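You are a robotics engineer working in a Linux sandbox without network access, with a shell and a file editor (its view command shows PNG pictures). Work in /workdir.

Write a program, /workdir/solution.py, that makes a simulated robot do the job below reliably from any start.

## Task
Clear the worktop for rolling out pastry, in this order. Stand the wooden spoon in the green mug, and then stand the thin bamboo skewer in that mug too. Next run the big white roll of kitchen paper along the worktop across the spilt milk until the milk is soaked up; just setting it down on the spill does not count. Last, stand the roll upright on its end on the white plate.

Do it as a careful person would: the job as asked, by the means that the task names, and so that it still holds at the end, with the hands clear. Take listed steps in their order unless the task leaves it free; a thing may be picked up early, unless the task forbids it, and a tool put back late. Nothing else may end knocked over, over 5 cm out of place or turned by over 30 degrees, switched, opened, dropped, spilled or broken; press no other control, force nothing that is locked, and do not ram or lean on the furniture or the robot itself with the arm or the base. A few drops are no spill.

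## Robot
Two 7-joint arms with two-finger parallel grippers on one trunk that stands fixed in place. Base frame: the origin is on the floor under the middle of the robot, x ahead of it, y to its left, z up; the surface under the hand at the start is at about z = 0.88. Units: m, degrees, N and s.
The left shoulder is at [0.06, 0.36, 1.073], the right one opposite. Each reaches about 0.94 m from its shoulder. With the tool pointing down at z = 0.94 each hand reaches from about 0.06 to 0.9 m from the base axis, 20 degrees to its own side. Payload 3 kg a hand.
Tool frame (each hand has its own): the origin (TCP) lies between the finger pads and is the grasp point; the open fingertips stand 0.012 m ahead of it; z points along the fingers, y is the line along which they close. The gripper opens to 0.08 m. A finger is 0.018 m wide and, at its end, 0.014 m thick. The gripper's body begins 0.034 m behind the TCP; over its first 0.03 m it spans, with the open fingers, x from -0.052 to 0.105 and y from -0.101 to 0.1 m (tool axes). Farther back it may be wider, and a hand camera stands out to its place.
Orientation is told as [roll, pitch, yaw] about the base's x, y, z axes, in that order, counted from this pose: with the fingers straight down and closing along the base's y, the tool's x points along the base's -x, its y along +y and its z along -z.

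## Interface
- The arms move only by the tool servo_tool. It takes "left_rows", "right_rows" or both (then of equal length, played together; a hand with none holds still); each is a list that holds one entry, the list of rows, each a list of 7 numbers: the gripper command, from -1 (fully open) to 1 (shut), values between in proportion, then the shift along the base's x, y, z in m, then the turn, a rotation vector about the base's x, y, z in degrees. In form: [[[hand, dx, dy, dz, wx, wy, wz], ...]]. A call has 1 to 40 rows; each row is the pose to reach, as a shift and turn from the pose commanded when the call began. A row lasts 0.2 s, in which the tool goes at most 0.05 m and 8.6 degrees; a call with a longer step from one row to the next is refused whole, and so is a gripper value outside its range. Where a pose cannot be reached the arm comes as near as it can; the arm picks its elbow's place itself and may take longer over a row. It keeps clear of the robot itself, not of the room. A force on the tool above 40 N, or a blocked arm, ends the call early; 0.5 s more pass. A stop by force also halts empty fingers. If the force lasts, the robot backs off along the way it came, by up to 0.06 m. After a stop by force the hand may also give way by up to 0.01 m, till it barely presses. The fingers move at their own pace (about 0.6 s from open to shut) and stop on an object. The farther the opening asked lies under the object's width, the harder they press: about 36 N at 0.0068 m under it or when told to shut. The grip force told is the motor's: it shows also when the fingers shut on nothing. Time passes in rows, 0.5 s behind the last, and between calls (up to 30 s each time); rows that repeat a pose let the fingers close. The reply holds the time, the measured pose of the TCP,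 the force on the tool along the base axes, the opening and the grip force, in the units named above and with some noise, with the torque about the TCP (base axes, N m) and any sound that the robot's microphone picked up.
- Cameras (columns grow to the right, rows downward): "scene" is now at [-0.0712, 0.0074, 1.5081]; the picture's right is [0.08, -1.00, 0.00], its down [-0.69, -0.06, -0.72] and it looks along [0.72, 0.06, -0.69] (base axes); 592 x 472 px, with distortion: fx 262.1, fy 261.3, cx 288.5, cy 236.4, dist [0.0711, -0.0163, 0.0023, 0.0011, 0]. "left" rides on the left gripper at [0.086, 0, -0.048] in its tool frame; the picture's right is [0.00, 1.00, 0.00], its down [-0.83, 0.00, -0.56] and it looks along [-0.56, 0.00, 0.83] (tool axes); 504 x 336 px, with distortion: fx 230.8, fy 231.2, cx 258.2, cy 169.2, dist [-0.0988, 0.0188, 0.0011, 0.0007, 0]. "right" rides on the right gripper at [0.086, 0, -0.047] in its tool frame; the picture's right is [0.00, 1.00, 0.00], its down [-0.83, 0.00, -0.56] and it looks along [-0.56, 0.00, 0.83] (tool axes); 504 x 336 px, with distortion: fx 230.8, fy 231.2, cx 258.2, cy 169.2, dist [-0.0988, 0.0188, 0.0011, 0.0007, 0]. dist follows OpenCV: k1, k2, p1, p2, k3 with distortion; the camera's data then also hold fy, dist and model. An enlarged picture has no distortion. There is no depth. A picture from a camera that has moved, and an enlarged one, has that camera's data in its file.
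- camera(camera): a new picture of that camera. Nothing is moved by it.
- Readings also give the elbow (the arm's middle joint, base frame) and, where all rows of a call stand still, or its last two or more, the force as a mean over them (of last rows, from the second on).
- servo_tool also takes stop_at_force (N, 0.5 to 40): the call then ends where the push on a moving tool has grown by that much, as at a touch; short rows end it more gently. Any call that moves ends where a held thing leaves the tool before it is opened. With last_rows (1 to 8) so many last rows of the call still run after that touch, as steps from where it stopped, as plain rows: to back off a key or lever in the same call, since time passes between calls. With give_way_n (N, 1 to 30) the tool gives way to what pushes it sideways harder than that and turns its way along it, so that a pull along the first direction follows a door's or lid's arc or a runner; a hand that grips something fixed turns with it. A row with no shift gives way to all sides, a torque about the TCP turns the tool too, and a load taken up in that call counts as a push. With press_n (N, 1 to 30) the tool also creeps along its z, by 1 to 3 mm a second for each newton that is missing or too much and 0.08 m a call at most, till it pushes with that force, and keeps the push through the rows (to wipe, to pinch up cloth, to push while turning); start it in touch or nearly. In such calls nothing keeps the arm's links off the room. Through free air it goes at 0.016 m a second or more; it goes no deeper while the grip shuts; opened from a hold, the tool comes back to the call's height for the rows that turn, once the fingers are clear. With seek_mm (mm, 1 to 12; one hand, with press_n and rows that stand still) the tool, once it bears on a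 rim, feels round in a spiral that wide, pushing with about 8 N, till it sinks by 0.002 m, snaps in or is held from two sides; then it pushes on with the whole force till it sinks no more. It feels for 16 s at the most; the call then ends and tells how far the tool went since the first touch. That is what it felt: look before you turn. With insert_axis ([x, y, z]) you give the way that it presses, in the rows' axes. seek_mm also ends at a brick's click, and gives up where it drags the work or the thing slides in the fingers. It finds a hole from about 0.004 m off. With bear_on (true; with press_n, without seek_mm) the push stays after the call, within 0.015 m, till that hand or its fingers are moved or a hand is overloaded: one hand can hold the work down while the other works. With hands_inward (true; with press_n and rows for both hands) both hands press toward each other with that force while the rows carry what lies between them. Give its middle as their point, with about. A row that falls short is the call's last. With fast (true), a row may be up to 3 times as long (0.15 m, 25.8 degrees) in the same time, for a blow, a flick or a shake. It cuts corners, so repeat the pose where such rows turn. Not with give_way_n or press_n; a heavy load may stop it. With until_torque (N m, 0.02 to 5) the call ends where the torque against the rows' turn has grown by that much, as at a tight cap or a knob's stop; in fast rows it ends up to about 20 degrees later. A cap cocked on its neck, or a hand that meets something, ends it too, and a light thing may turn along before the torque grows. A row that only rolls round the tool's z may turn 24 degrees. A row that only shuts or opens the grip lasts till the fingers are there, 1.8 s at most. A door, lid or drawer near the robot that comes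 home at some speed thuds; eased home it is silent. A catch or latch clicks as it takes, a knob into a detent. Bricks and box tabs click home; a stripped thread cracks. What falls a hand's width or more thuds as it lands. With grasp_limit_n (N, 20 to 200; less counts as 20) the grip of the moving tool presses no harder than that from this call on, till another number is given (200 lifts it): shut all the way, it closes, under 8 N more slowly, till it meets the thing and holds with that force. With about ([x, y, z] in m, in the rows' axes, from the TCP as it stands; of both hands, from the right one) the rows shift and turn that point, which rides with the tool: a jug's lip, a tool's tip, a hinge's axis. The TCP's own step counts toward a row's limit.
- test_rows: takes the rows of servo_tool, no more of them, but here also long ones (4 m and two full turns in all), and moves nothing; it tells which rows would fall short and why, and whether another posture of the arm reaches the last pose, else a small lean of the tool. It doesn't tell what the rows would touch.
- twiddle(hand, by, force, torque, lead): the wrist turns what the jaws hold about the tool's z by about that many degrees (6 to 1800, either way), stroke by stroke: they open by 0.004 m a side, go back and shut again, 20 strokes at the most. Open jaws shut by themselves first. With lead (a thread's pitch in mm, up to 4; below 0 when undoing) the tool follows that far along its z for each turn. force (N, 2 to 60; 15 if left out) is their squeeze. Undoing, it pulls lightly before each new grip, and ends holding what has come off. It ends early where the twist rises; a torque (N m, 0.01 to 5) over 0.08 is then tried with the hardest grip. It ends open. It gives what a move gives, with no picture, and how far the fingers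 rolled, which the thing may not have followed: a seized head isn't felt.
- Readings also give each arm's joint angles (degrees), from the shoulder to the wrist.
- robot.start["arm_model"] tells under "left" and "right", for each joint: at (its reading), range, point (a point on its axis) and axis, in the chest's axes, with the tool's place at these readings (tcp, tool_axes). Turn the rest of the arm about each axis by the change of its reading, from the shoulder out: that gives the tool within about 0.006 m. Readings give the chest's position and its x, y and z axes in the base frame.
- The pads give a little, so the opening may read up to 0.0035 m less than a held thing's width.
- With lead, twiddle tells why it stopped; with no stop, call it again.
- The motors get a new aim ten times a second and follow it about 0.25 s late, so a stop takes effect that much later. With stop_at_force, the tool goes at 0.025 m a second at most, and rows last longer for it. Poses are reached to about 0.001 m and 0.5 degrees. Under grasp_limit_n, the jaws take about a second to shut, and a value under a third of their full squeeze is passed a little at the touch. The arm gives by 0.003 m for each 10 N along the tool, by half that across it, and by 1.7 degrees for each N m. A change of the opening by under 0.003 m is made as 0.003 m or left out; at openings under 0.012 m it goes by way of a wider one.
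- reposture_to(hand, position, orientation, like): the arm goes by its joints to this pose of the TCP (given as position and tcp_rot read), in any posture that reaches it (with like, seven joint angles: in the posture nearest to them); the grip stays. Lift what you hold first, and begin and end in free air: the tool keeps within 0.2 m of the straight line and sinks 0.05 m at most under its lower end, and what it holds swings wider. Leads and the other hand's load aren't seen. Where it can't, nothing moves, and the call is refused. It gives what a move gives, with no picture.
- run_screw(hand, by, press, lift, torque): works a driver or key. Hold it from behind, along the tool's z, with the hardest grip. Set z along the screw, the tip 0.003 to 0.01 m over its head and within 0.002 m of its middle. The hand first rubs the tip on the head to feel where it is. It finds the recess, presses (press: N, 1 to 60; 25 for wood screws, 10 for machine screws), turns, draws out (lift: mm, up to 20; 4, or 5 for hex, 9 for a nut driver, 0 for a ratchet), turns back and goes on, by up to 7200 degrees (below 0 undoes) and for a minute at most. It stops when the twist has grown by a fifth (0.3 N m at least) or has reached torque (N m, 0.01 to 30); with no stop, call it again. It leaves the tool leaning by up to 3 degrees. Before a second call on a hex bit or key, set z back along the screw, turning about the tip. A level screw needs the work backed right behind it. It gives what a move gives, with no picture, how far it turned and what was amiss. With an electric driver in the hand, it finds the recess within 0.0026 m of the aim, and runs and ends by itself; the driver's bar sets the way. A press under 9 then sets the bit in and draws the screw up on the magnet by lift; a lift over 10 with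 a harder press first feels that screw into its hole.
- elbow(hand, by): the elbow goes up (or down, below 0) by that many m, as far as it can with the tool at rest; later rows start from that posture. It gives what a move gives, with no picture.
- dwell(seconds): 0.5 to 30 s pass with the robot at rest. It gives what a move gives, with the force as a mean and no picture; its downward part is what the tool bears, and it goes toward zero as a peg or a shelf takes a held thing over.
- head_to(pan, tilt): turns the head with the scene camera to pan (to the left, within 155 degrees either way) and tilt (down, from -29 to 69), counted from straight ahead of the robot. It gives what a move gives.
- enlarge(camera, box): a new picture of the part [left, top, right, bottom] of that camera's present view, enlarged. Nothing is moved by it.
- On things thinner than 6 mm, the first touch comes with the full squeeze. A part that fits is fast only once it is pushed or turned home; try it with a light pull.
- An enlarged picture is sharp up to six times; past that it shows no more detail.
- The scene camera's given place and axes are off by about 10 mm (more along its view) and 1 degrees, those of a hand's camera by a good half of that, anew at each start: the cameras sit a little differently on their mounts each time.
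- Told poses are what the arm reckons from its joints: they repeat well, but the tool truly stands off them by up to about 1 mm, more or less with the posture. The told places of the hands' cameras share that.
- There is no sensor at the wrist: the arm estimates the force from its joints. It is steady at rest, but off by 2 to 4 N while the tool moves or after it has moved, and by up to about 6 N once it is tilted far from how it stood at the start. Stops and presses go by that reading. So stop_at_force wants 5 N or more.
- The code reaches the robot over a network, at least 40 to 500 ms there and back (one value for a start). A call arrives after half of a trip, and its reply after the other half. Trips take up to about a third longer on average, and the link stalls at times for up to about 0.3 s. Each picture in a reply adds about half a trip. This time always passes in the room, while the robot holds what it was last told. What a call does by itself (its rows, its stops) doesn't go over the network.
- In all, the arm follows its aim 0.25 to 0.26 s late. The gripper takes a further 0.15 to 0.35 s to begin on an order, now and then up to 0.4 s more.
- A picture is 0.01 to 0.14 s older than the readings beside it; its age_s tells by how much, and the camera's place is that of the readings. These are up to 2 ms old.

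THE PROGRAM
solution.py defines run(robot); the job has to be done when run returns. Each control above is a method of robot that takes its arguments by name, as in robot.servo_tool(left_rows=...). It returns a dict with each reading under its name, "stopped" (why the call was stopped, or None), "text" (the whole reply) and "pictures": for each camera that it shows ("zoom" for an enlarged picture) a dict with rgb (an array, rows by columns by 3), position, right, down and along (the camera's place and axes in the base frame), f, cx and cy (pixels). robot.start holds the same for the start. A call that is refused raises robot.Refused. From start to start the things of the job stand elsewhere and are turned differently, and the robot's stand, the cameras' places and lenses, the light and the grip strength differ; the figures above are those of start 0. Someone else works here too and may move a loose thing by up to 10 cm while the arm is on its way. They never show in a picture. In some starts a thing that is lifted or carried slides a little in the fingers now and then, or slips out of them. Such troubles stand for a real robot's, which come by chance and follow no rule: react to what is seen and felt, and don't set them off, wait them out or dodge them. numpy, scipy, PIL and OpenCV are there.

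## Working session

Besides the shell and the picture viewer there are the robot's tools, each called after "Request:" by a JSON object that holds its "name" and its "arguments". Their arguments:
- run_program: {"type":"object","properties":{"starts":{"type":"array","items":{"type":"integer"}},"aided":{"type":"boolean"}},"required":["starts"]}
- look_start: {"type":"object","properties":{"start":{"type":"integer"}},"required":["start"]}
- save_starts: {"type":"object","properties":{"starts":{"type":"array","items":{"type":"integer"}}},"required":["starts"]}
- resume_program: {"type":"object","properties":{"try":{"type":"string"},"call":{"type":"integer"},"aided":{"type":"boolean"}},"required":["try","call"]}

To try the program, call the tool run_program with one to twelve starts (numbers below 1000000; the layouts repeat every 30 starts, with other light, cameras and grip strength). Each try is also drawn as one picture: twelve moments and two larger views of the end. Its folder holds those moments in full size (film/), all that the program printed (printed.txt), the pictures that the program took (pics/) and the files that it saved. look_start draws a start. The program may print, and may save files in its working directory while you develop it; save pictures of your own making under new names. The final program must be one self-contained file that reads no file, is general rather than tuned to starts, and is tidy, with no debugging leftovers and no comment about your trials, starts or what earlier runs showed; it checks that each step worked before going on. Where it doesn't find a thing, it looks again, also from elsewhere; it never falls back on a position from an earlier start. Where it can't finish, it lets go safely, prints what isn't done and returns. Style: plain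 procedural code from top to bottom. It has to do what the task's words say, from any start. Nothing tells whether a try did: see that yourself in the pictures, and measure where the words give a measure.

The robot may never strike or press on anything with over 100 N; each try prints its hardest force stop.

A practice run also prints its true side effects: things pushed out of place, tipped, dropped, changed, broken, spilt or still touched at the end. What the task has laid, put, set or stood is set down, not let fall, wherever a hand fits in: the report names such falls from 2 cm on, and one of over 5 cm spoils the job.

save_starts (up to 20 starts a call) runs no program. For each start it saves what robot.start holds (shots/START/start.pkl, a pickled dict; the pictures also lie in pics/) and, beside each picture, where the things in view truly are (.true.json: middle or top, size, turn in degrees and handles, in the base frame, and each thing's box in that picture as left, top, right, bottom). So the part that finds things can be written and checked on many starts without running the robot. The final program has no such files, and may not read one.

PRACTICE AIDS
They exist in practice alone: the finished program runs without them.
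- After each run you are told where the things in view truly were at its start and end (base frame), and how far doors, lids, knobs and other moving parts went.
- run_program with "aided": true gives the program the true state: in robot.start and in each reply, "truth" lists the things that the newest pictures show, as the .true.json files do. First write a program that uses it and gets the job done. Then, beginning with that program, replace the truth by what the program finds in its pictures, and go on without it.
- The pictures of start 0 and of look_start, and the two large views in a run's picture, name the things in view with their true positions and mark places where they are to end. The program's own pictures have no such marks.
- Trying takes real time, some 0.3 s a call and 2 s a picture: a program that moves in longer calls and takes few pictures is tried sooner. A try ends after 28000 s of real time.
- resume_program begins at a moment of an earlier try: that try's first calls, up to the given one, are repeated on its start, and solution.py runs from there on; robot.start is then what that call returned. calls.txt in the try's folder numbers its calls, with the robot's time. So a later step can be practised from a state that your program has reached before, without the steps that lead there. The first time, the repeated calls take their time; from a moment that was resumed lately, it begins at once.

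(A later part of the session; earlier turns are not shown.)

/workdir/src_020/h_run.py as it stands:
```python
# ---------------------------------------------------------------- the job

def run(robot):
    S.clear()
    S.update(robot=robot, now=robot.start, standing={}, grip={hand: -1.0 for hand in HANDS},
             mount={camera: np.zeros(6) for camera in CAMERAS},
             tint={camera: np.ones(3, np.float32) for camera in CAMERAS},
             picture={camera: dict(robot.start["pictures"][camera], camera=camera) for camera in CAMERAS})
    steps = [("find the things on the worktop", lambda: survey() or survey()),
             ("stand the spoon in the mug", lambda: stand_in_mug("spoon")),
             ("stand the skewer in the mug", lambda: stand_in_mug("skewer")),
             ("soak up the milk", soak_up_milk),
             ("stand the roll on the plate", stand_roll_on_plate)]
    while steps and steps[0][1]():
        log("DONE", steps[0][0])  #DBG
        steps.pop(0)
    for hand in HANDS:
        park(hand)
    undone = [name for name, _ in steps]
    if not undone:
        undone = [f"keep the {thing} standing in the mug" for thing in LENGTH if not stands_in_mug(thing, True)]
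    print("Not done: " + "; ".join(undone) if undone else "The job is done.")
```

```bash
cd /workdir && cat src/c_sticks.py src/d_map.py src/e_robot.py
```

```text
# ---------------------------------------------------------------- the spoon and the skewer in pictures

def stick_marks(pic, colours, seen, thing, spoon=None):
    """Cells (about a millimetre each) that show the spoon or the skewer, and cells that could show it."""
    warmth = blur(colours[..., 0] - colours[..., 2], 1)
    wood = seen & is_wood(colours) & (opened(warmth, 3) > darkness(pic))
    if thing == "spoon":
        return wood, seen
    seen = seen & ~(grow(opened(wood, 4), 2) if spoon is None else spoon)
    return seen & (warmth - opened(warmth, 5) > 8), seen


def longest_line(marks, length, through=None):
    """Middle and direction of the best marked stretch of this length, in cells."""
    cells = np.argwhere(marks).astype(float)
    size = int(np.hypot(*marks.shape)) + 10
    best = (-np.inf, None, None)
    for angle in np.arange(0, 180, 1.0):
        along, across = heading(angle)[:2], heading(angle + 90)[:2]
        filled = np.zeros((2 * size // 3 + 1, 2 * size // 8 + 1), np.float32)
        filled[((cells @ across + size) / 3).astype(int), ((cells @ along + size) / 8).astype(int)] = 1
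        score = cv2.blur(filled, (int(length / 8), 1), borderType=cv2.BORDER_CONSTANT)
        score -= 0.5 * (np.roll(score, 11, 0) + np.roll(score, -11, 0))
        if through is not None:
            score[np.abs(np.arange(len(score)) * 3 + 1.5 - size - through @ across) > 14] = -1
        i, j = np.unravel_index(score.argmax(), score.shape)
        if score[i, j] > best[0]:
            best = (score[i, j], (i * 3 + 1.5 - size) * across + (j * 8 + 4 - size) * along, along)
    return best[1:]


def see_stick(pic, thing, grid, hidden, through=None, expected=None):
    """The two ends of a stick that lies in the plane of a millimetre grid (a spoon's bowl last), and how much shows.

    It need not show in hidden cells. Where given, it has to pass through one point, and in doubt its middle is
    taken to be at the expected one."""
    corner, axes = grid[0, 0], np.array([grid[1, 0], grid[0, 1]]) - grid[0, 0]
    through, expected = [None if point is None else 1e6 * axes @ (point - corner) for point in (through, expected)]
    colours, seen = sample(pic, grid)
    marks, seen = stick_marks(pic, colours, seen, thing)
    seen = seen & ~hidden
    length = int(LENGTH[thing] * 1000)
    if marks.sum() < 100:
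        return None, 0.0
    middle, along = longest_line(marks, length, through)
    cells = np.argwhere(marks).astype(float)
    for band in (30, 27, 27) if thing == "spoon" else (5, 4, 3):
        offsets = cells - middle
        near = cells[(np.abs(offsets @ along) < 0.6 * length) & (np.abs(offsets @ [-along[1], along[0]]) < band)]
        if len(near) < 50:
            return None, 0.0
        along = np.linalg.eigh(np.cov(near.T))[1][:, 1]
        middle = near.mean(0) + along * ((middle - near.mean(0)) @ along)
    steps, sides = np.arange(-length, length + 1), np.arange(-30, 31)
    strip = middle + steps[:, None, None] * along + sides[None, :, None] * np.array([-along[1], along[0]])
    rows, columns = strip[..., 0].astype(np.float32), strip[..., 1].astype(np.float32)
    marks, seen = [cv2.remap(mask.astype(np.uint8), columns, rows, cv2.INTER_NEAREST) for mask in (marks, seen)]
    hit, known = marks[:, 28:33].any(1), seen[:, 26:35].all(1)
    score = np.convolve(np.where(hit, 1.0, -0.5 * known), np.ones(length), "valid")
    merit = score
    if expected is not None:
        merit = score - 0.6 * np.abs(steps[:len(score)] + length / 2 - (expected - middle) @ along)
    first = int(np.flatnonzero(merit > merit.max() - 0.75).mean())
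    ends = middle + np.outer(steps[[first, first + length - 1]], along)
    if thing == "spoon":
        bulge = ((marks.sum(1) - 28.0) * known)[first:first + length]
        if bulge[15:60].sum() > bulge[-60:-15].sum():
            ends = ends[::-1]
    return corner + ends @ axes, score[first] / length


def find_lying(pics, thing, area=WITHIN_REACH, least=0.62, through=None):
    """The ends of a stick that lies on the worktop, from the picture that shows it best, or None."""
    grid = level_grid(area, TOP + (0.007 if thing == "spoon" else 0.002), 0.001)
    sunk = S["milk"] & (thing == "skewer")      # its thin half does not show in the milk
    best, merit = None, 0.0
    for pic in pics:
        ends, share = see_stick(pic, thing, grid, on_map(sunk, grid), through)
        if ends is not None and ends[:, 0].mean() > S["edge"] - 0.01:
            sight = unit(eye(pic)[0] - ends.mean(0))
            if share > least * (1 - on_map(sunk, np.linspace(*ends, 20)).mean() / 2) and share + 0.2 * sight[2] > merit:
                best, merit = ends, share + 0.2 * sight[2]
    return best


def find_held(pics, thing, position, rotation):
    """Foot and upward direction, in tool axes, of the stick between the pads, or None."""
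    down, ahead = np.meshgrid(np.arange(-0.1, 0.33, 0.001), np.arange(-0.2, 0.2, 0.001), indexing="ij")
    grid = position - down[..., None] * rotation[:, 0] + ahead[..., None] * rotation[:, 2]
    grip = position + 0.008 * rotation[:, 2]
    middle = position + rotation @ (S["held"][0] + LENGTH[thing] / 2 * S["held"][1])
    best, merit = None, 0.25
    for pic in pics:
        if abs(unit(eye(pic)[0] - position) @ rotation[:, 1]) > 0.3:
            ends, share = see_stick(pic, thing, grid, np.abs(down) < 0.016, grip, middle)
            if share > merit:
                best, merit = (ends - position) @ rotation, share
    if best is None:
        return None
    foot, top = best[np.argsort(best[:, 0])]
    return (foot, unit(top - foot)) if np.linalg.norm(foot) < LENGTH[thing] + 0.01 else None


def find_standing(pics, thing, mug, spoon=None):
    """Foot and top of a stick that the pictures show standing in the mug, or None. The spoon may hide the skewer."""
    spots = level_grid(around((0, 0), MUG_INNER), 0, 0.003)
    room = MUG_INNER - (0.005 if thing == "spoon" else 0)
    feet, mouths = [s[apart(s, (0, 0)) < room] for s in (spots[1::2, 1::2], spots)]
    foot = np.repeat(at(mug, MUG_FLOOR) + feet, len(mouths), 0)
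    way = np.tile(mug + mouths, (len(feet), 1)) - foot
    way /= np.linalg.norm(way, axis=1, keepdims=True)
    points = foot[:, None] + way[:, None] * np.linspace(0.1, LENGTH[thing] - 0.012, 14)[None, :, None]
    scores = []
    for pic in pics:
        origin, axes = eye(pic)
        centre = mug + 0.06 * UP
        grid = centre + np.moveaxis(np.mgrid[-250:251, -250:251], 0, -1) * 0.001 @ axes[:2]
        shaft = None if spoon is None else np.abs((grid - origin) @ unit(np.cross(*(spoon - origin)))) < SHAFT
        marks, seen = stick_marks(pic, *sample(pic, grid), thing, shaft)
        evidence = blur(np.where(grow(marks, 1), 1.0, -0.5 * seen), 1.2)
        rays = (points - origin) @ axes.T
        middle = (centre - origin) @ axes.T
        cells = 250 + 1000 * (rays[..., :2] * middle[2] / np.maximum(rays[..., 2:], 1e-3) - middle[:2])
        cells = np.clip(cells, 0, 500).round().astype(int)
        scores.append(evidence[cells[..., 0], cells[..., 1]].mean(1))
    scores = np.sort(scores, 0)
    total = scores.sum(0) + scores[-2]
    best = total > total.max() - 0.05
    log("standing", thing, scores[:, total.argmax()]); S["dbg"] = scores[:, total.argmax()]  #DBG
    shown = scores[-2, best].mean() > 0.5 if thing == "spoon" else scores[-1, best].mean() > 0.1
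    return foot[best].mean(0) + np.outer([0, LENGTH[thing]], unit(way[best].mean(0))) if shown else None


# ---------------------------------------------------------------- the worktop from above

MAP_STEP = 0.004
MAP = level_grid(WORK_AREA, TOP, MAP_STEP)


def on_map(layer, points):
    cells = ((np.asarray(points)[..., :2] - MAP[0, 0, :2]) / MAP_STEP).round().astype(int)
    return layer[np.clip(cells[..., 0], 0, MAP.shape[0] - 1), np.clip(cells[..., 1], 0, MAP.shape[1] - 1)]


def off_segment(points, start, end):
    """Level distance of points from a straight stretch."""
    offset, way = points[..., :2] - start[..., :2], end[..., :2] - start[..., :2]
    share = np.clip((offset * way).sum(-1) / np.maximum((way * way).sum(-1), 1e-12), 0, 1)
    return np.linalg.norm(offset - share[..., None] * way, axis=-1)


def behind(pic, points, top, radius):
    """Which points an upright cylinder hides in a picture."""
    origin = eye(pic)[0]
    share = np.clip((top[2] - points[..., 2:]) / (origin[2] - points[..., 2:]), 0, 1)
    return off_segment(top, points, points + share * (origin - points)) < radius


def worktop_views(pics):
    """Per picture: the map's colours in units of the bare worktop's grey, and the cells in plain sight."""
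    colours, plain = [], []
    for pic in pics:
        shown, seen = sample(pic, MAP)
        seen &= ~behind(pic, MAP, S["roll"], ROLL_RADIUS + 0.005) & ~behind(pic, MAP, S["mug"], MUG_RADIUS + 0.004)
        if pic["camera"] != "scene":
            seen &= project(pic, MAP)[..., 1] < pic["cy"] + 0.25 * pic["f"]     # the fingers fill the rest
        colours.append(shown / darkness(pic))
        plain.append(seen)
    return np.array(colours), np.array(plain)


def milky_cells(pics):
    """Cells that look like milk in most pictures that show them, and cells that any picture shows."""
    colours, plain = worktop_views(pics)
    grey = colours.mean(3)
    white = plain & (grey > 3) & (colours[..., 0] - colours[..., 2] < 0.12 * grey)
    return white.sum(0) > 0.6 * plain.sum(0), plain.any(0)


def find_handle(pics):
    """Level direction of the mug's handle, which is a paler green than its body."""
    angles = np.arange(0, 360, 5)
    bow = ((0.055, 0.076), (0.066, 0.068), (0.072, 0.05), (0.066, 0.032))
    points = np.array([[at(S["mug"], TOP + z) + r * heading(angle) for r, z in bow] for angle in angles])
    votes = np.zeros(len(angles))
    for pic in pics:
        colours, seen = sample(pic, points)
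        pale = (colours[..., 1] > 1.12 * colours[..., ::2].max(2) + 3) & ~is_green(colours)
        votes += (pale & seen).sum(1) ** 2
    return heading(angles[(votes + np.roll(votes, 1) + np.roll(votes, -1)).argmax()])


def map_worktop(pics):
    """Note the front edge, the spilt milk and the things that stand in the way."""
    colours, plain = worktop_views([pic for pic in pics if eye(pic)[0][0] > 0.5])
    bare = (plain & (colours.mean(3) < 2.2)).sum(0) > 0.55 * plain.sum(0)
    middle = plain.any(0) & (np.abs(MAP[..., 1] - 0.15) < 0.5)
    front = ((bare & middle).sum(1) - 0.4 * middle.sum(1))[MAP[:, 0, 0] < 0.72]
    S["edge"] = MAP[np.cumsum(front).argmin() + 1, 0, 0]

    milky = milky_cells(pics)[0] & (MAP[..., 0] > S["edge"]) & (apart(MAP, S["plate"]) > PLATE_RADIUS + 0.01)
    count, labels = cv2.connectedComponents(milky.astype(np.uint8))
    sizes = np.bincount(labels[milky & (MAP[..., 0] < 0.9) & (np.abs(MAP[..., 1] - 0.1) < 0.4)], minlength=count)
    S["milk"] = milky & (labels == sizes.argmax())
    S["spill"] = grow(S["milk"], 4)

    known = grow(S["milk"], 2) | (MAP[..., 0] < S["edge"] + 0.015)
    for thing, radius in (("mug", 0.085), ("roll", ROLL_RADIUS + 0.015), ("plate", PLATE_RADIUS + 0.02)):
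        known |= apart(MAP, S[thing]) < radius
    for thing, radius in (("spoon", 0.035), ("skewer", 0.012)):
        known |= off_segment(MAP, *S[thing]) < radius
    colours, plain = worktop_views(pics)
    S["clutter"] = ((plain & (colours.mean(3) > 1.8)).sum(0) > 0.75 * plain.sum(0)) & (plain.sum(0) > 2) & ~known
    S["handle"] = find_handle(pics)
    return S["milk"].sum() * MAP_STEP ** 2 > 0.002


# ---------------------------------------------------------------- moving and looking

SHOULDER = {"left": np.array([0.06, 0.36, 1.073]), "right": np.array([0.06, -0.36, 1.073])}
SIDE = {"left": 1, "right": -1}
REACH = 0.708               # from shoulder to wrist, a little short of the stretched arm
CRUISE = TOP + 0.33         # at this height the fingers pass over the roll and the standing spoon
FINGERTIPS = 0.012          # ahead of the tool's origin
FINGERS_DOWN = np.diag([-1.0, 1.0, -1.0])

# Hand, place, yaw and pitch from which its camera overlooks the worktop; the last of each hand is where it waits.
VIEWPOINTS = [("right", (0.62, -0.15, 1.27), 0, 0), ("right", (0.64, -0.14, 1.25), -60, 0),
              ("right", (0.6, -0.2, 1.25), 150, 0), ("right", (0.64, -0.2, 1.25), 70, 0),
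              ("right", (0.66, -0.36, 1.27), 60, -15),
              ("left", (0.62, 0.25, 1.22), 0, 0), ("left", (0.66, 0.25, 1.21), 90, 0),
              ("left", (0.68, 0.25, 1.21), -90, 0), ("left", (0.66, 0.3, 1.21), -150, 0),
              ("left", (0.6, 0.42, 1.24), -60, -10)]


def wrist(yaw, pitch=0):
    """Tool axes: fingers down with the camera facing toward yaw, then raised by pitch with the camera on top."""
    return turn(UP, yaw) @ turn([0, 1, 0], pitch) @ FINGERS_DOWN


def act(name, **arguments):
    """Call a control and keep its readings; a refused move counts as one that was stopped."""
    try:
        reply = getattr(S["robot"], name)(**arguments)
    except S["robot"].Refused as refusal:
        log("REFUSED", name, refusal)  #DBG
        return dict(S["now"], stopped=str(refusal), text="")
    if "left_position" in reply:
        S["now"] = reply
    return reply


def pose(hand):
    turned = Rotation.from_euler("xyz", S["now"][hand + "_tcp_rot"], degrees=True).as_matrix()
    return np.array(S["now"][hand + "_position"]), turned @ FINGERS_DOWN


def opening(hand):
    return S["now"][hand + "_opening"]


def spare_reach(hand, position, rotation):
    offset = position - 0.207 * rotation[:, 2] - SHOULDER[hand]
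    along = offset @ rotation[:, 2]
    return REACH - np.hypot(along, np.linalg.norm(offset - np.multiply.outer(along, rotation[:, 2]), axis=-1) - 0.088)


def drawn_in(hand, position, rotation):
    """The position, moved toward the shoulder as far as the arm needs."""
    for _ in range(60):
        if spare_reach(hand, position, rotation) < 0:
            position = position + 0.005 * unit(at(SHOULDER[hand] - position, 0))
    return position


def twist(hand, position, yaw):
    """A yaw as the last joint has to take it: from the arm's own direction, within that joint's single turn."""
    return wrap(SIDE[hand] * (yaw - azimuth(position - SHOULDER[hand])) + 18) - 18


def strain(hand, position, rotation):
    """By how much a pose asks too much of the arm's length or of its last joint; nought if it is comfortable."""
    offset, spare = position - 0.207 * rotation[:, 2] - SHOULDER[hand], spare_reach(hand, position, rotation)
    span = REACH - spare
    slope = 12 + np.degrees(np.arccos(min(1, (span ** 2 + 0.0475) / (0.786 * span))))
    forearm = turn(np.cross(UP, offset), slope) @ offset @ rotation
    return max(0, -spare) + max(0, SIDE[hand] * azimuth(-forearm) - 100) / 1000


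def move(hand, *waypoints, step=0.03, level=False, **options):
    """Lead the tool through (position, rotation) waypoints; level keeps height and attitude. False if stopped."""
    position, rotation = pose(hand)
    path = []
    for goal, facing in waypoints:
        yaw, new_yaw = azimuth(rotation[:, 1]) - 90, azimuth(facing[:, 1]) - 90
        swing = wrap(new_yaw - yaw)
        if abs(swing) > 25:
            wanted = SIDE[hand] * (twist(hand, goal, new_yaw) - twist(hand, position, yaw))
            swing += 360 * round((wanted - swing) / 360)
        rest = Rotation.from_matrix(turn(UP, -swing) @ facing @ rotation.T).as_rotvec(degrees=True)
        count = 1 + int(max(np.linalg.norm(goal - position) / step,
                            (abs(swing) + np.linalg.norm(rest)) / min(7.5, 400 * step)))
        path += [(position + (goal - position) * share,
                  turn(UP, swing * share) @ Rotation.from_rotvec(rest * share, degrees=True).as_matrix() @ rotation)
                 for share in np.arange(1, count + 1) / count]
        position, rotation = goal, facing
    path.append(path[-1])
    for first in range(0, len(path), 22):
        position, rotation = pose(hand)
        rows = np.array([[S["grip"][hand], *(p - position),
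                          *Rotation.from_matrix(r @ rotation.T).as_rotvec(degrees=True)]
                         for p, r in path[first:first + 22]])
        if level:
            rows[:, 3:] = 0
        reply = act("servo_tool", **{hand + "_rows": [rows.tolist()]}, **options)
        trace(hand, reply)  #DBG
        if reply["stopped"] or "out of reach" in reply["text"]:
            return False
    return True


def shift(hand, by, **options):
    position, rotation = pose(hand)
    return move(hand, (position + by, rotation), **options)


def touch_down(hand, height, step):
    """Lower the tool until it bears at about this height. The force reading is noisy, so a stop above it is retried."""
    position, rotation = pose(hand)
    for _ in range(3):
        move(hand, (at(position, height - 0.004), rotation), step=step, stop_at_force=5)
        if pose(hand)[0][2] < height + 0.0015:
            break


def travel(hand, goal, facing):
    """Go up, point the fingers down, go across above everything, and down to the goal."""
    position, rotation = pose(hand)
    goal = np.array(goal, float)
    yaw = azimuth(rotation[:, 1]) - 90
    if rotation[2, 2] > -0.9:
        yaw -= SIDE[hand] * max(0, twist(hand, position, yaw) - 90)
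    corners = [(position, rotation), (position, wrist(yaw)), (goal, facing)]
    high = [(drawn_in(hand, at(p, max(p[2], CRUISE)), r), r) for p, r in corners]
    return move(hand, *high, (drawn_in(hand, goal, facing), facing), step=0.04)


def set_fingers(hand, width, force=200):
    S["grip"][hand] = float(np.clip(1 - width / 0.04, -1, 1))
    act("servo_tool", **{hand + "_rows": [[[S["grip"][hand], 0, 0, 0, 0, 0, 0]] * 3]}, grasp_limit_n=force)
    trace(hand, S["now"])  #DBG


def raise_elbow(hand):
    """Turning far round swings the elbow aside; bring it back over the arm."""
    position, elbow = pose(hand)[0], np.array(S["now"][hand + "_elbow"])
    if off_segment(elbow, 2 * SHOULDER[hand] - position, position) > 0.07:
        act("elbow", hand=hand, by=0.1)


def park(hand):
    """Take the empty hand to where it waits, with the arm in its plain posture."""
    place, yaw, pitch = [view[1:] for view in VIEWPOINTS if view[0] == hand][-1]
    arrived = np.linalg.norm(pose(hand)[0] - place) < 0.01 or travel(hand, place, wrist(yaw, pitch))
    if pose(hand)[0][2] > CRUISE - 0.03 and not (arrived and abs(S["now"][hand + "_joint angles"][2]) < 30):
        plain = [-SIDE[hand] * azimuth(place - SHOULDER[hand]), 10, 0, 90, 0, 90, twist(hand, np.array(place), yaw)]
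        act("reposture_to", hand=hand, position=list(place), orientation=[0, pitch, yaw],
            like=[float(angle) for angle in plain])
        trace(hand, S["now"])  #DBG


def snap(camera):
    S["picture"][camera] = dict(act("camera", camera=camera)["pictures"][camera], camera=camera)
    return S["picture"][camera]


def closeup(points, margin):
    """An enlarged scene picture of these points and what is within the margin of them."""
    whole = S["picture"]["scene"]
    corners = np.array(np.meshgrid(*[[-margin, margin]] * 2, 0)).reshape(3, -1).T @ eye(whole)[1]
    uv = project(whole, np.reshape(points, (-1, 1, 3)) + corners).reshape(-1, 2)
    size = np.array(whole["rgb"].shape[1::-1])
    low = np.clip(uv.min(0), 0, size - 24)
    box = [int(v) for v in (*low, *np.clip(uv.max(0), low + 24, size))]
    return dict(act("enlarge", camera="scene", box=box)["pictures"]["zoom"], camera="scene", dark=darkness(whole))


def overview():
    """The left and the right half of the worktop, enlarged."""
    return [closeup([[x, y, TOP] for x in (0.5, 1.0) for y in half], 0.04) for half in ((0.1, 0.8), (-0.5, 0.25))]


def search(finder):
    """Look from one viewpoint after another with the empty hands, until the finder makes something of the pictures."""
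    pics = overview() + [snap(hand) for hand in HANDS]
    found = finder(pics)
    for hand in HANDS:
        if found is None and S["grip"][hand] < 1:
            park(hand)
    for hand, place, *angles in VIEWPOINTS[::-1]:
        if found is None and max(S["grip"].values()) < 1:
            travel(hand, place, wrist(*angles))
            pics = pics[-3:] + [snap(hand)]
            found = finder(pics)
            park(hand)
    return found


def locate(thing, cameras=(), rises=(0,)):
    """Look anew for the mug, the roll or the plate, first near its last place. True if it was found."""
    place, margin = S[thing], 0.24 if thing == "plate" else 0.18
    pics = [closeup(place, margin)] + [snap(camera) for camera in cameras]
    found = find_round(pics, thing, place[2], around(place, margin + 0.04), rises)
    if found is None:
        found = search(lambda more: find_round(more, thing, place[2], WORK_AREA, rises))
    log("locate", thing, found, None if found is None else round(1000 * apart(found, place), 1))  #DBG
    if found is not None:
        S[thing] = found
    return found is not None


def survey():
    """Look over the worktop from all viewpoints, calibrate the cameras and find everything."""
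    pics = overview() + [S["picture"][hand] for hand in HANDS]
    for hand, place, *angles in VIEWPOINTS:
        travel(hand, place, wrist(*angles))
        pics.append(snap(hand))
    keep("survey", pics)  #DBG
    balance_white(pics)
    if not calibrate(pics):
        return False
    for thing, z in (("mug", MUG_RIM), ("roll", TOP + ROLL_HEIGHT), ("plate", PLATE_RIM)):
        S[thing] = find_round(pics, thing, z)
    for thing in LENGTH:
        S[thing] = find_lying(pics, thing)
    log("survey", {k: S[k] for k in ("mug", "roll", "plate", "spoon", "skewer")})  #DBG
    return all(S[thing] is not None for thing in ("mug", "roll", "plate", *LENGTH)) and map_worktop(pics)
```

```bash
cd /workdir && cat src/f_stand.py
```

```text
# ---------------------------------------------------------------- standing the spoon and the skewer in the mug

GRIP_AT = {"spoon": 0.224, "skewer": 0.165}     # from the foot
GRIP_WIDTH = {"spoon": (0.006, 0.018), "skewer": (0.0012, 0.006)}
GRIP_FORCE = {"spoon": 200, "skewer": 20}
AJAR = {"spoon": 0.026, "skewer": 0.016}        # opening with which the fingers come down
SAG = {"spoon": 28, "skewer": 5}                # degrees by which it may droop in the fingers
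LEAN = {"spoon": 24, "skewer": 8}               # degrees at which it is let go in the mug
TWIST = np.array([-190, 112])                   # what the last joint allows with the fingers down
FOOT_CLEAR = 0.025                              # an upright stick is carried with its foot so low

# In tool axes: outlines of the whole gripper and of the fingers, and the undersides of the hand's parts.
GRIPPER = level_grid((-0.055, 0.11, -0.105, 0.11), 0, 0.006)
FINGERS = level_grid((-0.012, 0.013, -0.028, 0.029), 0, 0.004)
HAND_PARTS = np.vstack([level_grid(area, z, 0.01).reshape(-1, 3) for area, z in (
    ((-0.01, 0.011, -0.025, 0.026), 0),             # fingers
    ((-0.025, 0.026, -0.1, 0.101), -0.036),         # body
    ((-0.03, 0.031, -0.1, 0.101), -0.1),
    ((0.075, 0.106, -0.015, 0.016), -0.034),        # camera
    ((-0.055, 0.076, -0.02, 0.021), -0.05),         # its stalk, and the box opposite
    ((-0.06, 0.061, -0.06, 0.061), -0.12))])        # flange
FOREARM = level_grid((-0.3, 0.06, -0.125, 0.06), -0.055, 0.012).reshape(-1, 3)      # from the wrist, facing outward


def holding_stick(thing):
    return S["grip"]["left"] == 1 and GRIP_WIDTH[thing][0] < opening("left") < GRIP_WIDTH[thing][1]


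def tall_things(points):
    """How far the points are, seen from above, from the roll, the mug and a spoon standing in it."""
    room = np.minimum(apart(points, S["roll"]) - ROLL_RADIUS, apart(points, S["mug"]) - MUG_RADIUS)
    if "spoon" in S["standing"]:
        room = np.minimum(room, off_segment(points, *(at(S["mug"], 0) + S["standing"]["spoon"])))
    return room


def hovering(point, facing):
    position, rotation = pose("left")
    return apart(position, point) < 0.03 and rotation[:, 0] @ facing[:, 0] > 0.95 and position[2] < TOP + 0.15


def relief():
    """For each cell of the map, how high the roll, the mug with its handle or a spoon standing in it comes there."""
    parts = [(S["roll"], ROLL_RADIUS + 0.005), (S["mug"], MUG_RADIUS), (S["mug"] + 0.06 * S["handle"], 0.012)]
    if "spoon" in S["standing"]:
        parts += [(top, SHAFT) for top in np.linspace(*(at(S["mug"], 0) + S["standing"]["spoon"]), 20)]
    return np.max([np.where(apart(MAP, top) < radius + 0.005, top[2] + 0.005, TOP) for top, radius in parts], 0)


def gets_down(point, facing, heights):
    """Whether the left arm can put its fingertips on the worktop at this point and stay clear of these heights."""
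    position, outward = point + 0.014 * UP, turn(UP, azimuth(point - SHOULDER["left"]))
    arm = position + np.vstack([HAND_PARTS @ facing.T, FOREARM @ outward.T - 0.207 * facing[:, 2]])
    return spare_reach("left", position, facing) > 0 and (arm[:, 2] > on_map(heights, arm)).all()


def hindrance(point, facing):
    """How much speaks against a grip: things near the hand, misses with a like grip, the front edge, the milk."""
    body, fingers = point + GRIPPER @ facing.T, point + FINGERS @ facing.T
    misses = sum(1.5 + 1.5 * np.allclose(facing, missed["facing"], atol=0.1)
                 for missed in S["missed"] if apart(point, missed["point"]) < 0.015)
    return (3 * (tall_things(body) < 0.008).mean() ** 0.5 + 2 * on_map(S["clutter"], body).mean()
            + 15 * on_map(S["clutter"], fingers).mean() ** 0.5 + misses
            + 0.8 * (point[0] < S["edge"] + 0.012) + 0.2 * on_map(S["spill"], point) - 0.15 * hovering(point, facing))


def plan_grasp(thing):
    """The best grip on the lying stick, or None. In tight or far places the hand is tilted or turned askew.

    With a grip that is not ready for the mug, the stick is only moved to where it can be taken better."""
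    options, heights = [], relief()
    for first in (0, 1):
        top, foot = S[thing][first], S[thing][1 - first]
        yaw, backward = azimuth(foot - top), first == 1 and thing == "spoon"
        shortest = 0.08 if thing == "spoon" and not backward else 0
        lengths = np.arange(0.2 if backward else LENGTH[thing] - 0.005, shortest, -0.01)
        for length, aside, pitch in product(lengths, range(-36, 37, 12), (0, -12, 16, 32, 48)):
            point = at(foot - length * heading(yaw), TOP)
            turned = twist("left", point, yaw)
            askew = wrap(np.clip(twist("left", point, yaw + aside), *(TWIST + max(0, pitch) / 2)) - turned)
            facing = wrist(yaw + askew, pitch)
            if thing == "spoon" and pitch == 0 and on_map(S["clutter"], point + GRIPPER @ facing.T).mean() > 0.005:
                facing = turn(np.cross(point - SHOULDER["left"], UP), 6) @ facing       # lifts it over the utensils
            in_view = pitch <= 0 or length < LENGTH[thing] - 0.06
            if in_view and abs(askew) < 37 and gets_down(point, facing, heights):
                ready = abs(length - GRIP_AT[thing]) < 0.025 and pitch == 0 and not backward
                detour = 8 * abs(GRIP_AT[thing] - length) if ready else 1.2 + 60 * (length - LENGTH[thing] / 2) ** 2
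                awkward = min((askew / 7) ** 2, abs(askew) / 6) + abs(pitch) / 30 + abs(turned - 90) / 900
                options.append(dict(cost=hindrance(point, facing) + detour + awkward, point=point, facing=facing,
                                    length=length, yaw=yaw, pitch=pitch, askew=askew, ready=ready, backward=backward))
    return min(options, key=lambda option: option["cost"], default=None)


def locate_lying(thing):
    """Look anew for the lying stick, first near its last place. True if it was found."""
    middle = S[thing].mean(0)
    found = find_lying([snap("left"), closeup(middle, 0.22)], thing, around(middle, 0.28))
    if found is None:
        found = search(lambda pics: find_lying(pics, thing))
    log("lying", thing, found)  #DBG
    if found is not None:
        S[thing] = found
    return found is not None


def reach_for_stick(thing):
    """Bring the open left hand down over the lying stick, looking again from above it and from close by."""
    for _ in range(6):
        grip = plan_grasp(thing)
        log("plan", grip and " ".join(k + " " + str(np.round(v * 1.0, 3).tolist()) for k, v in grip.items() if k != "facing"))  #DBG
        if grip is None:
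            return None
        point, facing = grip["point"], grip["facing"]
        if not hovering(point, facing):
            travel("left", point + 0.12 * UP, facing)
            if not hovering(point, facing):
                break
        else:
            set_fingers("left", AJAR[thing] + 0.0003 * abs(grip["askew"]))
            move("left", (point + 0.11 * UP, facing), step=0.012)
            if move("left", (point + 0.035 * UP, facing), step=0.005, stop_at_force=10):
                ends = find_lying([snap("left")], thing, around(point, 0.26), 0.25, point)
                log("low look", ends)  #DBG
                farther = point - min(0.06, LENGTH[thing] - grip["length"] - 0.012) * heading(grip["yaw"])
                if ends is not None and off_segment(point, *ends) < 0.005 and off_segment(farther, *ends) < 0.015:
                    return grip
            else:
                S["missed"].append(grip)
            move("left", (point + 0.12 * UP, facing), step=0.015)
        if not locate_lying(thing):
            break
    S["missed"].append(grip)
    return None


def pick_stick(thing):
    """Take the stick up with the fingertips on the worktop. True if it is in the hand, ready to go into the mug."""
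    grip = reach_for_stick(thing)
    if grip is None:
        return False
    point, lowest = grip["point"], TOP + FINGERTIPS + min(0.003, abs(grip["pitch"]) / 7000)
    if move("left", (at(point, lowest + 0.005), grip["facing"]), step=0.004, stop_at_force=8):
        touch_down("left", lowest if point[0] > S["edge"] + 0.012 else lowest + 0.0045, 0.001)
        if pose("left")[0][2] < lowest + GRIP_WIDTH[thing][1] / 2:      # else a finger stands on something
            set_fingers("left", 0, GRIP_FORCE[thing])
    if not holding_stick(thing):
        S["missed"].append(grip)
        return False
    S["held"] = np.array([-grip["length"], 0, 0.01]), np.array([1.0, 0, 0])
    if grip["pitch"] != 0:
        draw_out()
        return False
    return bring_to_front(thing, -90 if grip["backward"] else 90) and grip["ready"]


def draw_out():
    """Draw the gripped stick along its own line toward the open part of the worktop, as far as there is room."""
    (position, rotation), heights = pose("left"), relief()
    way = unit(at(rotation[:, 0], 0))
    way *= np.sign(way @ ([S["edge"], 0.45, 0] - position))
    goal = at(position, TOP)
    for _ in range(13):
        if goal[0] > S["edge"] + 0.03 and gets_down(goal + 0.01 * way, rotation, heights):
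            goal = goal + 0.01 * way
    move("left", (position + 0.015 * UP, rotation), (at(goal, position[2] + 0.015), rotation), step=0.01)


def front_pose(thing, yaw, height):
    """The tool pose that holds the level stick with its middle over a free part of the worktop's front strip."""
    places = np.array([[S["edge"] + 0.115, y, height] for y in np.arange(0.44, 0.69, 0.03)])
    middle = places[np.minimum(tall_things(places), 0.22).argmax()]
    return middle + (S["held"][0][0] + 0.45 * LENGTH[thing]) * heading(yaw), wrist(yaw)


def bring_to_front(thing, yaw):
    """Lift the level stick, carry it to the front strip and turn it there about its middle to this yaw."""
    position, rotation = pose("left")
    first, low = azimuth(rotation[:, 1]) - 90, TOP + 0.06 + 0.8 * GRIP_AT[thing] * np.sin(np.radians(SAG[thing]))
    there, facing = front_pose(thing, first, low)
    swing = twist("left", there, yaw) - twist("left", position, first)
    stick = S["held"][0] + np.outer(np.linspace(0, LENGTH[thing], 20), S["held"][1])
    swept = np.linspace(position, there, 25)[:, None] + np.vstack([HAND_PARTS, stick]) @ rotation.T
    rise = max(on_map(relief(), swept).max() - TOP, 0.1 * (position[0] > S["edge"] + 0.27))
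    height = min(low + rise, CRUISE)
    across = [(drawn_in("left", at(position, height), rotation), rotation), (at(there, height), facing)]
    turning = [front_pose(thing, angle, low) for angle in first + np.linspace(0, swing, int(abs(swing) / 20) + 2)]
    return (move("left", (position + 0.02 * UP, rotation), step=0.007)
            and move("left", *across, *turning)
            and holding_stick(thing))


def approach_yaw(thing):
    """The yaw in which the level hand comes to the mug: from the front left, clear of the roll and of the spoon."""
    spot, options = S["mug"] + entry_spot(thing), []
    for aside in range(15, 80, 5):
        yaw = azimuth(S["mug"] - SHOULDER["left"]) - aside + 180
        body = S["mug"] + level_grid((0.06, 0.3, -0.11, 0.11), 0, 0.01) @ turn(UP, yaw).T
        tight = max(0, 0.04 - tall_things(body[apart(body, S["mug"]) > 0.09]).min())
        effort = (strain("left", *stick_pose(spot + 0.035 * UP, yaw))
                  + strain("left", *rest_pose(thing, yaw, LEAN[thing] / 3)))
        options.append((abs(aside - 42) / 1000 + 3 * tight + 5 * effort, yaw))
    return min(options)[1]


def measure_held(thing):
    """Look at the stick in the left hand, with a second camera if need be, and note how it sits in the fingers."""
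    position, rotation = pose("left")
    pics = [closeup([position, position - LENGTH[thing] * rotation[:, 0]], 0.07)]
    held = find_held(pics, thing, position, rotation)
    if held is None:
        held = find_held([snap("right")], thing, position, rotation)
    log("held", thing, held)  #DBG
    if held is not None:
        S["held"] = held


def mug_in_sight():
    """Look anew for the mug. Where the hand or a stick hides its rim, its green wall has to show where it stood."""
    if locate("mug", ["right"]):
        return True
    inside = level_grid(around(S["mug"], 0.025), TOP + 0.02, 0.005)
    return any(is_green(sample(pic, inside)[0]).mean() > 0.4 for pic in (closeup(S["mug"], 0.18), snap("right")))


def stick_pose(foot, yaw, lean=0):
    """The tool pose that puts the held stick's foot there, with the stick upright or leaning away from the hand."""
    offset, way = S["held"]
    facing = wrist(yaw, 90 - lean + np.degrees(np.arctan2(way[2], way[0])))
    return foot - facing @ offset, facing


def rest_pose(thing, yaw, lean, above=0):
    """The tool pose with the stick's foot on the mug's floor; the spoon's foot goes to the near side as it leans."""
    foot = at(S["mug"] + entry_spot(thing), MUG_FLOOR + above)
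    return stick_pose(foot + (thing == "spoon") * 0.02 * lean / LEAN[thing] * heading(yaw), yaw, lean)


def raise_stick(thing):
    """Swing the stick upright over the front strip, with its foot close over the worktop."""
    raise_elbow("left")
    place, yaw, length = pose("left")[0], approach_yaw(thing), -S["held"][0][0]
    rising = [(at(place, max(place[2], TOP + FOOT_CLEAR + length * np.sin(np.radians(min(90, pitch + SAG[thing]))))),
               wrist(90 + wrap(yaw - 90) * pitch / 90, pitch)) for pitch in (15, 30, 45, 60, 75, 90)]
    return move("left", *rising) and holding_stick(thing)


def entry_spot(thing):
    """Where the foot goes down into the mug, from the mug's axis: the skewer takes the widest gap beside the spoon."""
    if thing == "spoon":
        return np.zeros(3)
    spots = level_grid(around((0, 0), MUG_INNER), 0, 0.001).reshape(-1, 3)
    foot, top = S["standing"]["spoon"]
    room = MUG_INNER - apart(spots, (0, 0))
    for along in np.arange(0, 0.2, 0.005):
        width = max(0.007, 0.023 * np.sqrt(max(0, 1 - ((along - 0.038) / 0.038) ** 2)))
        room = np.minimum(room, apart(spots, foot + along * unit(top - foot)) - width)
    return spots[(room - 0.03 * spots[:, 0]).argmax()]


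def held_foot():
    position, rotation = pose("left")
    return position + rotation @ S["held"][0]


def bring_over_mug(thing):
    """Carry the upright stick low to the mug, hold its foot just over the mouth, and see that it is there."""
    for _ in range(5):
        foot, goal, yaw = held_foot(), S["mug"] + entry_spot(thing) + 0.035 * UP, approach_yaw(thing)
        beside = foot + max(0, apart(foot, S["mug"]) - 0.115) * unit(at(S["mug"] - foot, 0))
        if on_map(grow(S["clutter"], 8), np.linspace(foot, beside, 30)).any():
            beside = foot
        if not move("left", *(stick_pose(point, yaw) for point in (beside, at(beside, goal[2]), goal))):
            return False
        if not (holding_stick(thing) and mug_in_sight()):
            return False
        measure_held(thing)
        if np.linalg.norm(held_foot() - (S["mug"] + entry_spot(thing) + 0.035 * UP)) < 0.012:
            return True
    return False


def lower_into_mug(thing):
    """Stand the held stick on the mug's floor and lean it toward where it will rest. False if it is not there."""
    if not (raise_stick(thing) and mug_in_sight()):
        return False
    measure_held(thing)
    for _ in range(3):
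        if not bring_over_mug(thing):
            return False
        mug, spot, yaw = S["mug"], S["mug"] + entry_spot(thing), approach_yaw(thing)
        move("left", stick_pose(spot + 0.02 * UP, yaw), step=0.008)
        entered = move("left", stick_pose(spot - 0.03 * UP, yaw), step=0.005, stop_at_force=7)
        if entered and mug_in_sight() and apart(S["mug"], mug) < 0.008:
            lean = min(range(LEAN[thing], -1, -4), key=lambda angle: strain("left", *rest_pose(thing, yaw, angle)))
            if thing == "skewer":
                move("left", rest_pose(thing, yaw, 0, 0.003), rest_pose(thing, yaw, lean, 0.003),
                     step=0.005, stop_at_force=9)
            elif move("left", stick_pose(spot - 0.06 * UP, yaw), rest_pose(thing, yaw, lean, 0.008),
                      step=0.005, stop_at_force=9):
                move("left", rest_pose(thing, yaw, lean, -0.006), step=0.002, stop_at_force=5)
            log("foot", held_foot() - at(S["mug"], MUG_FLOOR), "lean", lean, "yaw", yaw)  #DBG
            if holding_stick(thing) and held_foot()[2] < MUG_FLOOR + 0.018:
                return True
        if not holding_stick(thing):
            return False
        move("left", stick_pose(spot - 0.05 * UP, yaw), stick_pose(spot + 0.04 * UP, yaw), step=0.008)
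        measure_held(thing)
    return False


def back_away(thing):
    """Open the left hand, only a little if its fingers are down on the worktop, and draw it back from the stick."""
    position, rotation = pose("left")
    set_fingers("left", AJAR[thing] if position[2] < TOP + 0.05 or rotation[2, 2] < -0.9 else 0.04)
    shift("left", -0.11 * rotation[:, 2] + 0.01 * UP, step=0.015)


def stands_in_mug(thing, may_be_hidden=False):
    """Look whether the stick stands in the mug, and note how."""
    if not locate("mug", HANDS):
        return False
    pics = [closeup(S["mug"] + 0.05 * UP, 0.19), S["picture"]["left"], S["picture"]["right"]]
    keep("stand_%s_%d" % (thing, S["now"]["time"]), (pics, S["mug"], S["mount"], S["tint"]))  #DBG
    found = {"spoon": find_standing(pics, "spoon", S["mug"])}
    if thing == "skewer":
        found["skewer"] = find_standing(pics, "skewer", S["mug"], found["spoon"])
    S["standing"].update({stick: ends - at(S["mug"], 0) for stick, ends in found.items() if ends is not None})
    log("stands", thing, None if found[thing] is None else S["standing"][thing])  #DBG
    if found[thing] is None and thing == "skewer" and may_be_hidden:
        return find_lying(overview() + pics[1:], thing) is None     # if it lies nowhere, the spoon hides it
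    return found[thing] is not None


def lay_stick_down(thing, raised):
    """Lay down the stick that is in the hand; one that has been raised goes to the free front strip of the worktop."""
    position, rotation = pose("left")
    if raised:
        place, facing = front_pose(thing, 90, TOP + 0.15)
        above = at(place, max(position[2], MUG_RIM + 0.03 - S["held"][0][0]))
        move("left", (at(position, above[2]), rotation), (above, rotation), (above, facing), (place, facing))
    position, rotation = pose("left")
    move("left", (at(position, min(position[2], TOP + 0.06)), rotation), step=0.012)
    touch_down("left", TOP + FINGERTIPS + 0.007, 0.004)


def stand_in_mug(thing):
    """Stand the spoon or the skewer in the mug; if it gets away, find it and take it up again."""
    S["missed"] = []
    for _ in range(12):
        picked = pick_stick(thing)
        placed = picked and lower_into_mug(thing)
        log("attempt", thing, picked, placed)  #DBG
        if holding_stick(thing) and not placed:
            lay_stick_down(thing, picked)
        over_mug = picked and apart(held_foot(), S["mug"]) < MUG_RADIUS
        back_away(thing)
        standing = over_mug and stands_in_mug(thing)
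        park("left")
        if standing or over_mug and stands_in_mug(thing, placed):
            return True
        if not (locate("mug", HANDS) and locate("roll", HANDS) and locate_lying(thing)):
            return over_mug and stands_in_mug(thing, True)
    return False
```

```bash
cd /workdir && cat src/g_roll.py src/h_run.py
```

```text
# ---------------------------------------------------------------- the roll

WALL = 0.0375               # from the roll's axis to the middle of its wall, where the fingers take it
GRIP_DEPTH = 0.028          # of the tool's origin under the roll's top
SOAKS = 0.05                # radius within which the roll's end surely takes up milk
DROPS = 1e-4                # so much milk (m^2) counts as a few drops


def holding_roll(hand):
    return S["grip"][hand] == 1 and 0.02 < opening(hand) < 0.042


def roll_reach(hand, centres, side=None):
    """Spare reach of a hand that holds the roll standing at these places, on the given side or on its own."""
    toward = (SHOULDER[hand] - centres) * [1, 1, 0]
    side = toward / np.linalg.norm(toward, axis=-1, keepdims=True) if side is None else side
    return spare_reach(hand, (centres + WALL * side) * [1, 1, 0] + (TOP + ROLL_HEIGHT - GRIP_DEPTH) * UP, FINGERS_DOWN)


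def take_roll(hand):
    """Grip the roll's wall from above, one finger in its core. Gives the side that the hand is on, or None."""
    for _ in range(5):
        set_fingers(hand, 0.052)
        side = unit(at(SHOULDER[hand] - S["roll"], 0))
        facing = wrist(wrap(2 * azimuth(side) + 180) / 2)
        above = S["roll"] + WALL * side + 0.05 * UP
        if apart(pose(hand)[0], above) > 0.015:
            travel(hand, above, facing)
        before = S["roll"]
        if not locate("roll", [hand]):
            return None
        if apart(S["roll"], before) > 0.015:
            continue
        grip = S["roll"] + WALL * side
        move(hand, (grip + 0.02 * UP, facing), step=0.01)
        move(hand, (grip - GRIP_DEPTH * UP, facing), step=0.004, stop_at_force=8)
        if pose(hand)[0][2] < grip[2] - GRIP_DEPTH + 0.008:
            set_fingers(hand, 0)
            if holding_roll(hand):
                return side
        release_roll(hand)
    return None


def release_roll(hand):
    set_fingers(hand, 0.052)
    position, rotation = pose(hand)
    clear = position - (GRIP_DEPTH + 0.02) * rotation[:, 2]
    move(hand, (clear, rotation), step=0.008)
    move(hand, (drawn_in(hand, clear + 0.03 * UP, rotation), rotation), step=0.015)


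def roll_room():
    """For each cell of the map, by how much the roll standing there would stay clear of everything."""
    room = cv2.distanceTransform((~S["clutter"]).astype(np.uint8), cv2.DIST_L2, 5) * MAP_STEP
    room = np.minimum(room, apart(MAP, S["mug"]) - MUG_RADIUS)
    room = np.minimum(room, off_segment(MAP, S["mug"], S["mug"] + 0.07 * S["handle"]) - 0.009)
    room = np.minimum(room, apart(MAP, S["plate"]) - PLATE_RADIUS)
    for thing, ends in S["standing"].items():
        room = np.minimum(room, off_segment(MAP, *(at(S["mug"], 0) + ends)) - (0.01 if thing == "spoon" else -0.01))
    return np.minimum(room - ROLL_RADIUS - 0.007, MAP[..., 0] - S["edge"] - 0.05)


def straight_runs(room, start):
    """The places to which the roll can slide in a straight line."""
    goals = MAP[::2, ::2][(room > 0)[::2, ::2] & (apart(MAP[::2, ::2], start) < 0.4)]
    between = start + (goals - start)[:, None] * np.linspace(0, 1, 40)[None, :, None]
    return goals[on_map(room, between).min(1) > min(0, on_map(room, start)) - 0.002]


def resting_place(room, places):
    """Of these places, the best to leave the roll at: beside the spill, clear of things, in reach of both hands."""
    beside = np.array([S["edge"] + 0.08, MAP[S["spill"]][:, 1].min() - 0.05])
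    short = sum(np.maximum(0, 0.02 - roll_reach(hand, places)) for hand in HANDS)
    return places[(apart(places, beside) + 10 * short + 3 * np.maximum(0, 0.02 - on_map(room, places))).argmin()]


def plan_strokes(hand, side):
    """Corners of a path from the roll over the milk to a resting place, and how many milky cells it covers."""
    room = np.minimum(roll_room(), roll_reach(hand, MAP, side))
    path, milk = [at(S["roll"], TOP)], MAP[grow(S["milk"], 2)]
    for _ in range(14):
        goals = straight_runs(room, path[-1])
        if len(milk) == 0 or len(goals) == 0:
            break
        goals = goals[apart(goals, milk.mean(0)) < apart(milk, milk.mean(0)).max() + SOAKS]
        covered = np.array([off_segment(milk, path[-1], goal) < SOAKS for goal in goals]).reshape(len(goals), len(milk))
        if not covered.any():
            break
        best = (covered.sum(1) / (apart(goals, path[-1]) + 0.25)).argmax()
        path.append(goals[best])
        milk = milk[~covered[best]]
    for _ in range(3):
        goal = resting_place(room, np.vstack([path[-1], straight_runs(room, path[-1])]))
        if apart(goal, path[-1]) > 0.015:
            path.append(goal)
    return path, S["milk"].sum() - on_map(S["milk"], milk).sum()


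def wipe(hand):
    """Take the roll, run it along the worktop over the milk within this hand's reach and leave it standing."""
    side = take_roll(hand)
    if side is None:
        return False
    locate("mug", [other for other in HANDS if other != hand])
    path, covered = plan_strokes(hand, side)
    log("path", hand, np.array(path)[:, :2].round(3).tolist())  #DBG
    room, (position, rotation) = roll_room(), pose(hand)
    rest = resting_place(room, MAP[room > 0])
    if covered == 0 and apart(path[-1], rest) > 0.1:        # it is hemmed in: lift it out over what is around it
        log("hop", rest)  #DBG
        path, there = [], at(rest + WALL * side, position[2])
        move(hand, (drawn_in(hand, position + 0.05 * UP, rotation), rotation), step=0.008)
        move(hand, (there + 0.05 * UP, rotation), (there + 0.02 * UP, rotation), step=0.015)
    else:
        shift(hand, 0.003 * UP, step=0.002)
    touch_down(hand, position[2] - 0.001, 0.002)
    for corner in path[1:]:
        position, rotation = pose(hand)
        goal = at(corner + WALL * side, position[2])
        if not (holding_roll(hand) and move(hand, (goal, rotation), step=0.014, level=True)):
            break
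    S["roll"] = at(pose(hand)[0] - WALL * side, S["roll"][2])
    release_roll(hand)
    park(hand)
    return locate("roll", HANDS)


def look_at_milk():
    """Note what is left of the milk; a cell that no picture shows stays as it was unless the roll stands on it."""
    spill = MAP[S["spill"]]
    milky, shown = milky_cells([closeup(spill[::20], 0.03), snap("left"), snap("right")])
    S["milk"] = S["spill"] & np.where(shown, milky, S["milk"] & (apart(MAP, S["roll"]) > SOAKS))
    log("milk left cm2", S["milk"].sum() * MAP_STEP ** 2 * 1e4, "unseen", (S["milk"] & ~shown).sum())  #DBG
    return S["milk"].sum() * MAP_STEP ** 2


def soak_up_milk():
    """Wipe, with whichever hand gets at more of the milk, until no more than a few drops are left."""
    for _ in range(7):
        if not (locate("roll", HANDS) and locate("plate", ["right"])):
            return False
        merit = {}
        for hand in HANDS:
            if roll_reach(hand, S["roll"]) > 0.012:
                merit[hand] = plan_strokes(hand, unit(at(SHOULDER[hand] - S["roll"], 0)))[1]
        hand = max(merit, key=merit.get) if merit else max(HANDS, key=lambda either: roll_reach(either, S["roll"]))
        log("merit", merit)  #DBG
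        if len(merit) == 2 and merit[hand] == 0:
            break
        if not wipe(hand):
            return False
        if look_at_milk() < DROPS:
            return True
    return look_at_milk() < 6 * DROPS


def roll_pose(foot, side, upright, lean):
    """The tool pose that holds the roll with the middle of its lower end there, its top leaning toward the hand."""
    tilt = turn(np.cross(UP, side), lean)
    lift = ROLL_RADIUS * np.sin(np.radians(lean))
    return foot + lift * UP + tilt @ (WALL * side + (ROLL_HEIGHT - GRIP_DEPTH) * UP), tilt @ upright


def carry_to_plate(hand, side):
    """Lift the held roll just over the plate's rim, carry it to the middle and set it down there."""
    upright, height, lean = pose(hand)[1], PLATE_RIM + 0.014, 0
    while lean < 12 and spare_reach(hand, *roll_pose(at(S["plate"], height), side, upright, lean)) < 0:
        lean += 1
    carried = move(hand, roll_pose(at(S["roll"], height), side, upright, 0), step=0.01)
    for _ in range(3):
        target = S["plate"]
        carried = carried and move(hand, roll_pose(at(target, height), side, upright, lean), step=0.02)
        if not (carried and holding_roll(hand) and locate("plate")) or apart(S["plate"], target) < 0.008:
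            break
    if holding_roll(hand):
        floor = PLATE_WELL if apart(pose(hand)[0], S["plate"]) < PLATE_RADIUS else TOP
        touch_down(hand, roll_pose(at(target, floor), side, upright, lean)[0][2], 0.003)


def stand_roll_on_plate():
    """Set the roll down on the plate, and take it up again until it is seen standing in the middle."""
    for slack in (0.013, 0.013, 0.02, 0.03, 0.03):
        hand = max(HANDS, key=lambda either: roll_reach(either, S["plate"]))
        if roll_reach(hand, S["roll"]) < -0.005 and apart(S["roll"], S["plate"]) > PLATE_RADIUS:
            wipe(max(HANDS, key=lambda either: roll_reach(either, S["roll"])))
        side = take_roll(hand)
        if side is None:
            break
        carry_to_plate(hand, side)
        S["roll"] = at(pose(hand)[0] - WALL * side, PLATE_WELL + ROLL_HEIGHT)
        release_roll(hand)
        park(hand)
        if not (locate("plate", ["right"]) and locate("roll", HANDS, np.arange(-0.006, 0.021, 0.002))):
            return False
        if apart(S["roll"], S["plate"]) < slack:
            return True
    return apart(S["roll"], S["plate"]) < 0.03


# ---------------------------------------------------------------- the job

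STEPS = ["stand the spoon in the mug", "stand the skewer in the mug", "soak up the milk", "stand the roll on the plate"]


def take_steps():
    """Do the steps in their order, each only once the one before has worked. Gives those that are not done."""
    if not (survey() or survey()):
        return ["find the things on the worktop"] + STEPS
    log("DONE survey")  #DBG
    if not stand_in_mug("spoon"):
        return STEPS
    log("DONE stand the spoon")  #DBG
    if not stand_in_mug("skewer"):
        return STEPS[1:]
    log("DONE stand the skewer")  #DBG
    if not soak_up_milk():
        return STEPS[2:]
    log("DONE milk")  #DBG
    if not stand_roll_on_plate():
        return STEPS[3:]
    log("DONE roll")  #DBG
    return []


def run(robot):
    S.clear()
    S.update(robot=robot, now=robot.start, standing={}, grip={hand: -1.0 for hand in HANDS},
             edge=WORK_AREA[0], milk=np.zeros(MAP.shape[:2], bool),
             mount={camera: np.zeros(6) for camera in CAMERAS},
             tint={camera: np.ones(3, np.float32) for camera in CAMERAS},
             picture={camera: dict(robot.start["pictures"][camera], camera=camera) for camera in CAMERAS})
    undone = take_steps()
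    for hand in HANDS:
        park(hand)
    if not undone:
        undone = [f"keep the {thing} standing in the mug" for thing in LENGTH if not stands_in_mug(thing, True)]
    print("Not done: " + "; ".join(undone) if undone else "The job is done.")
```

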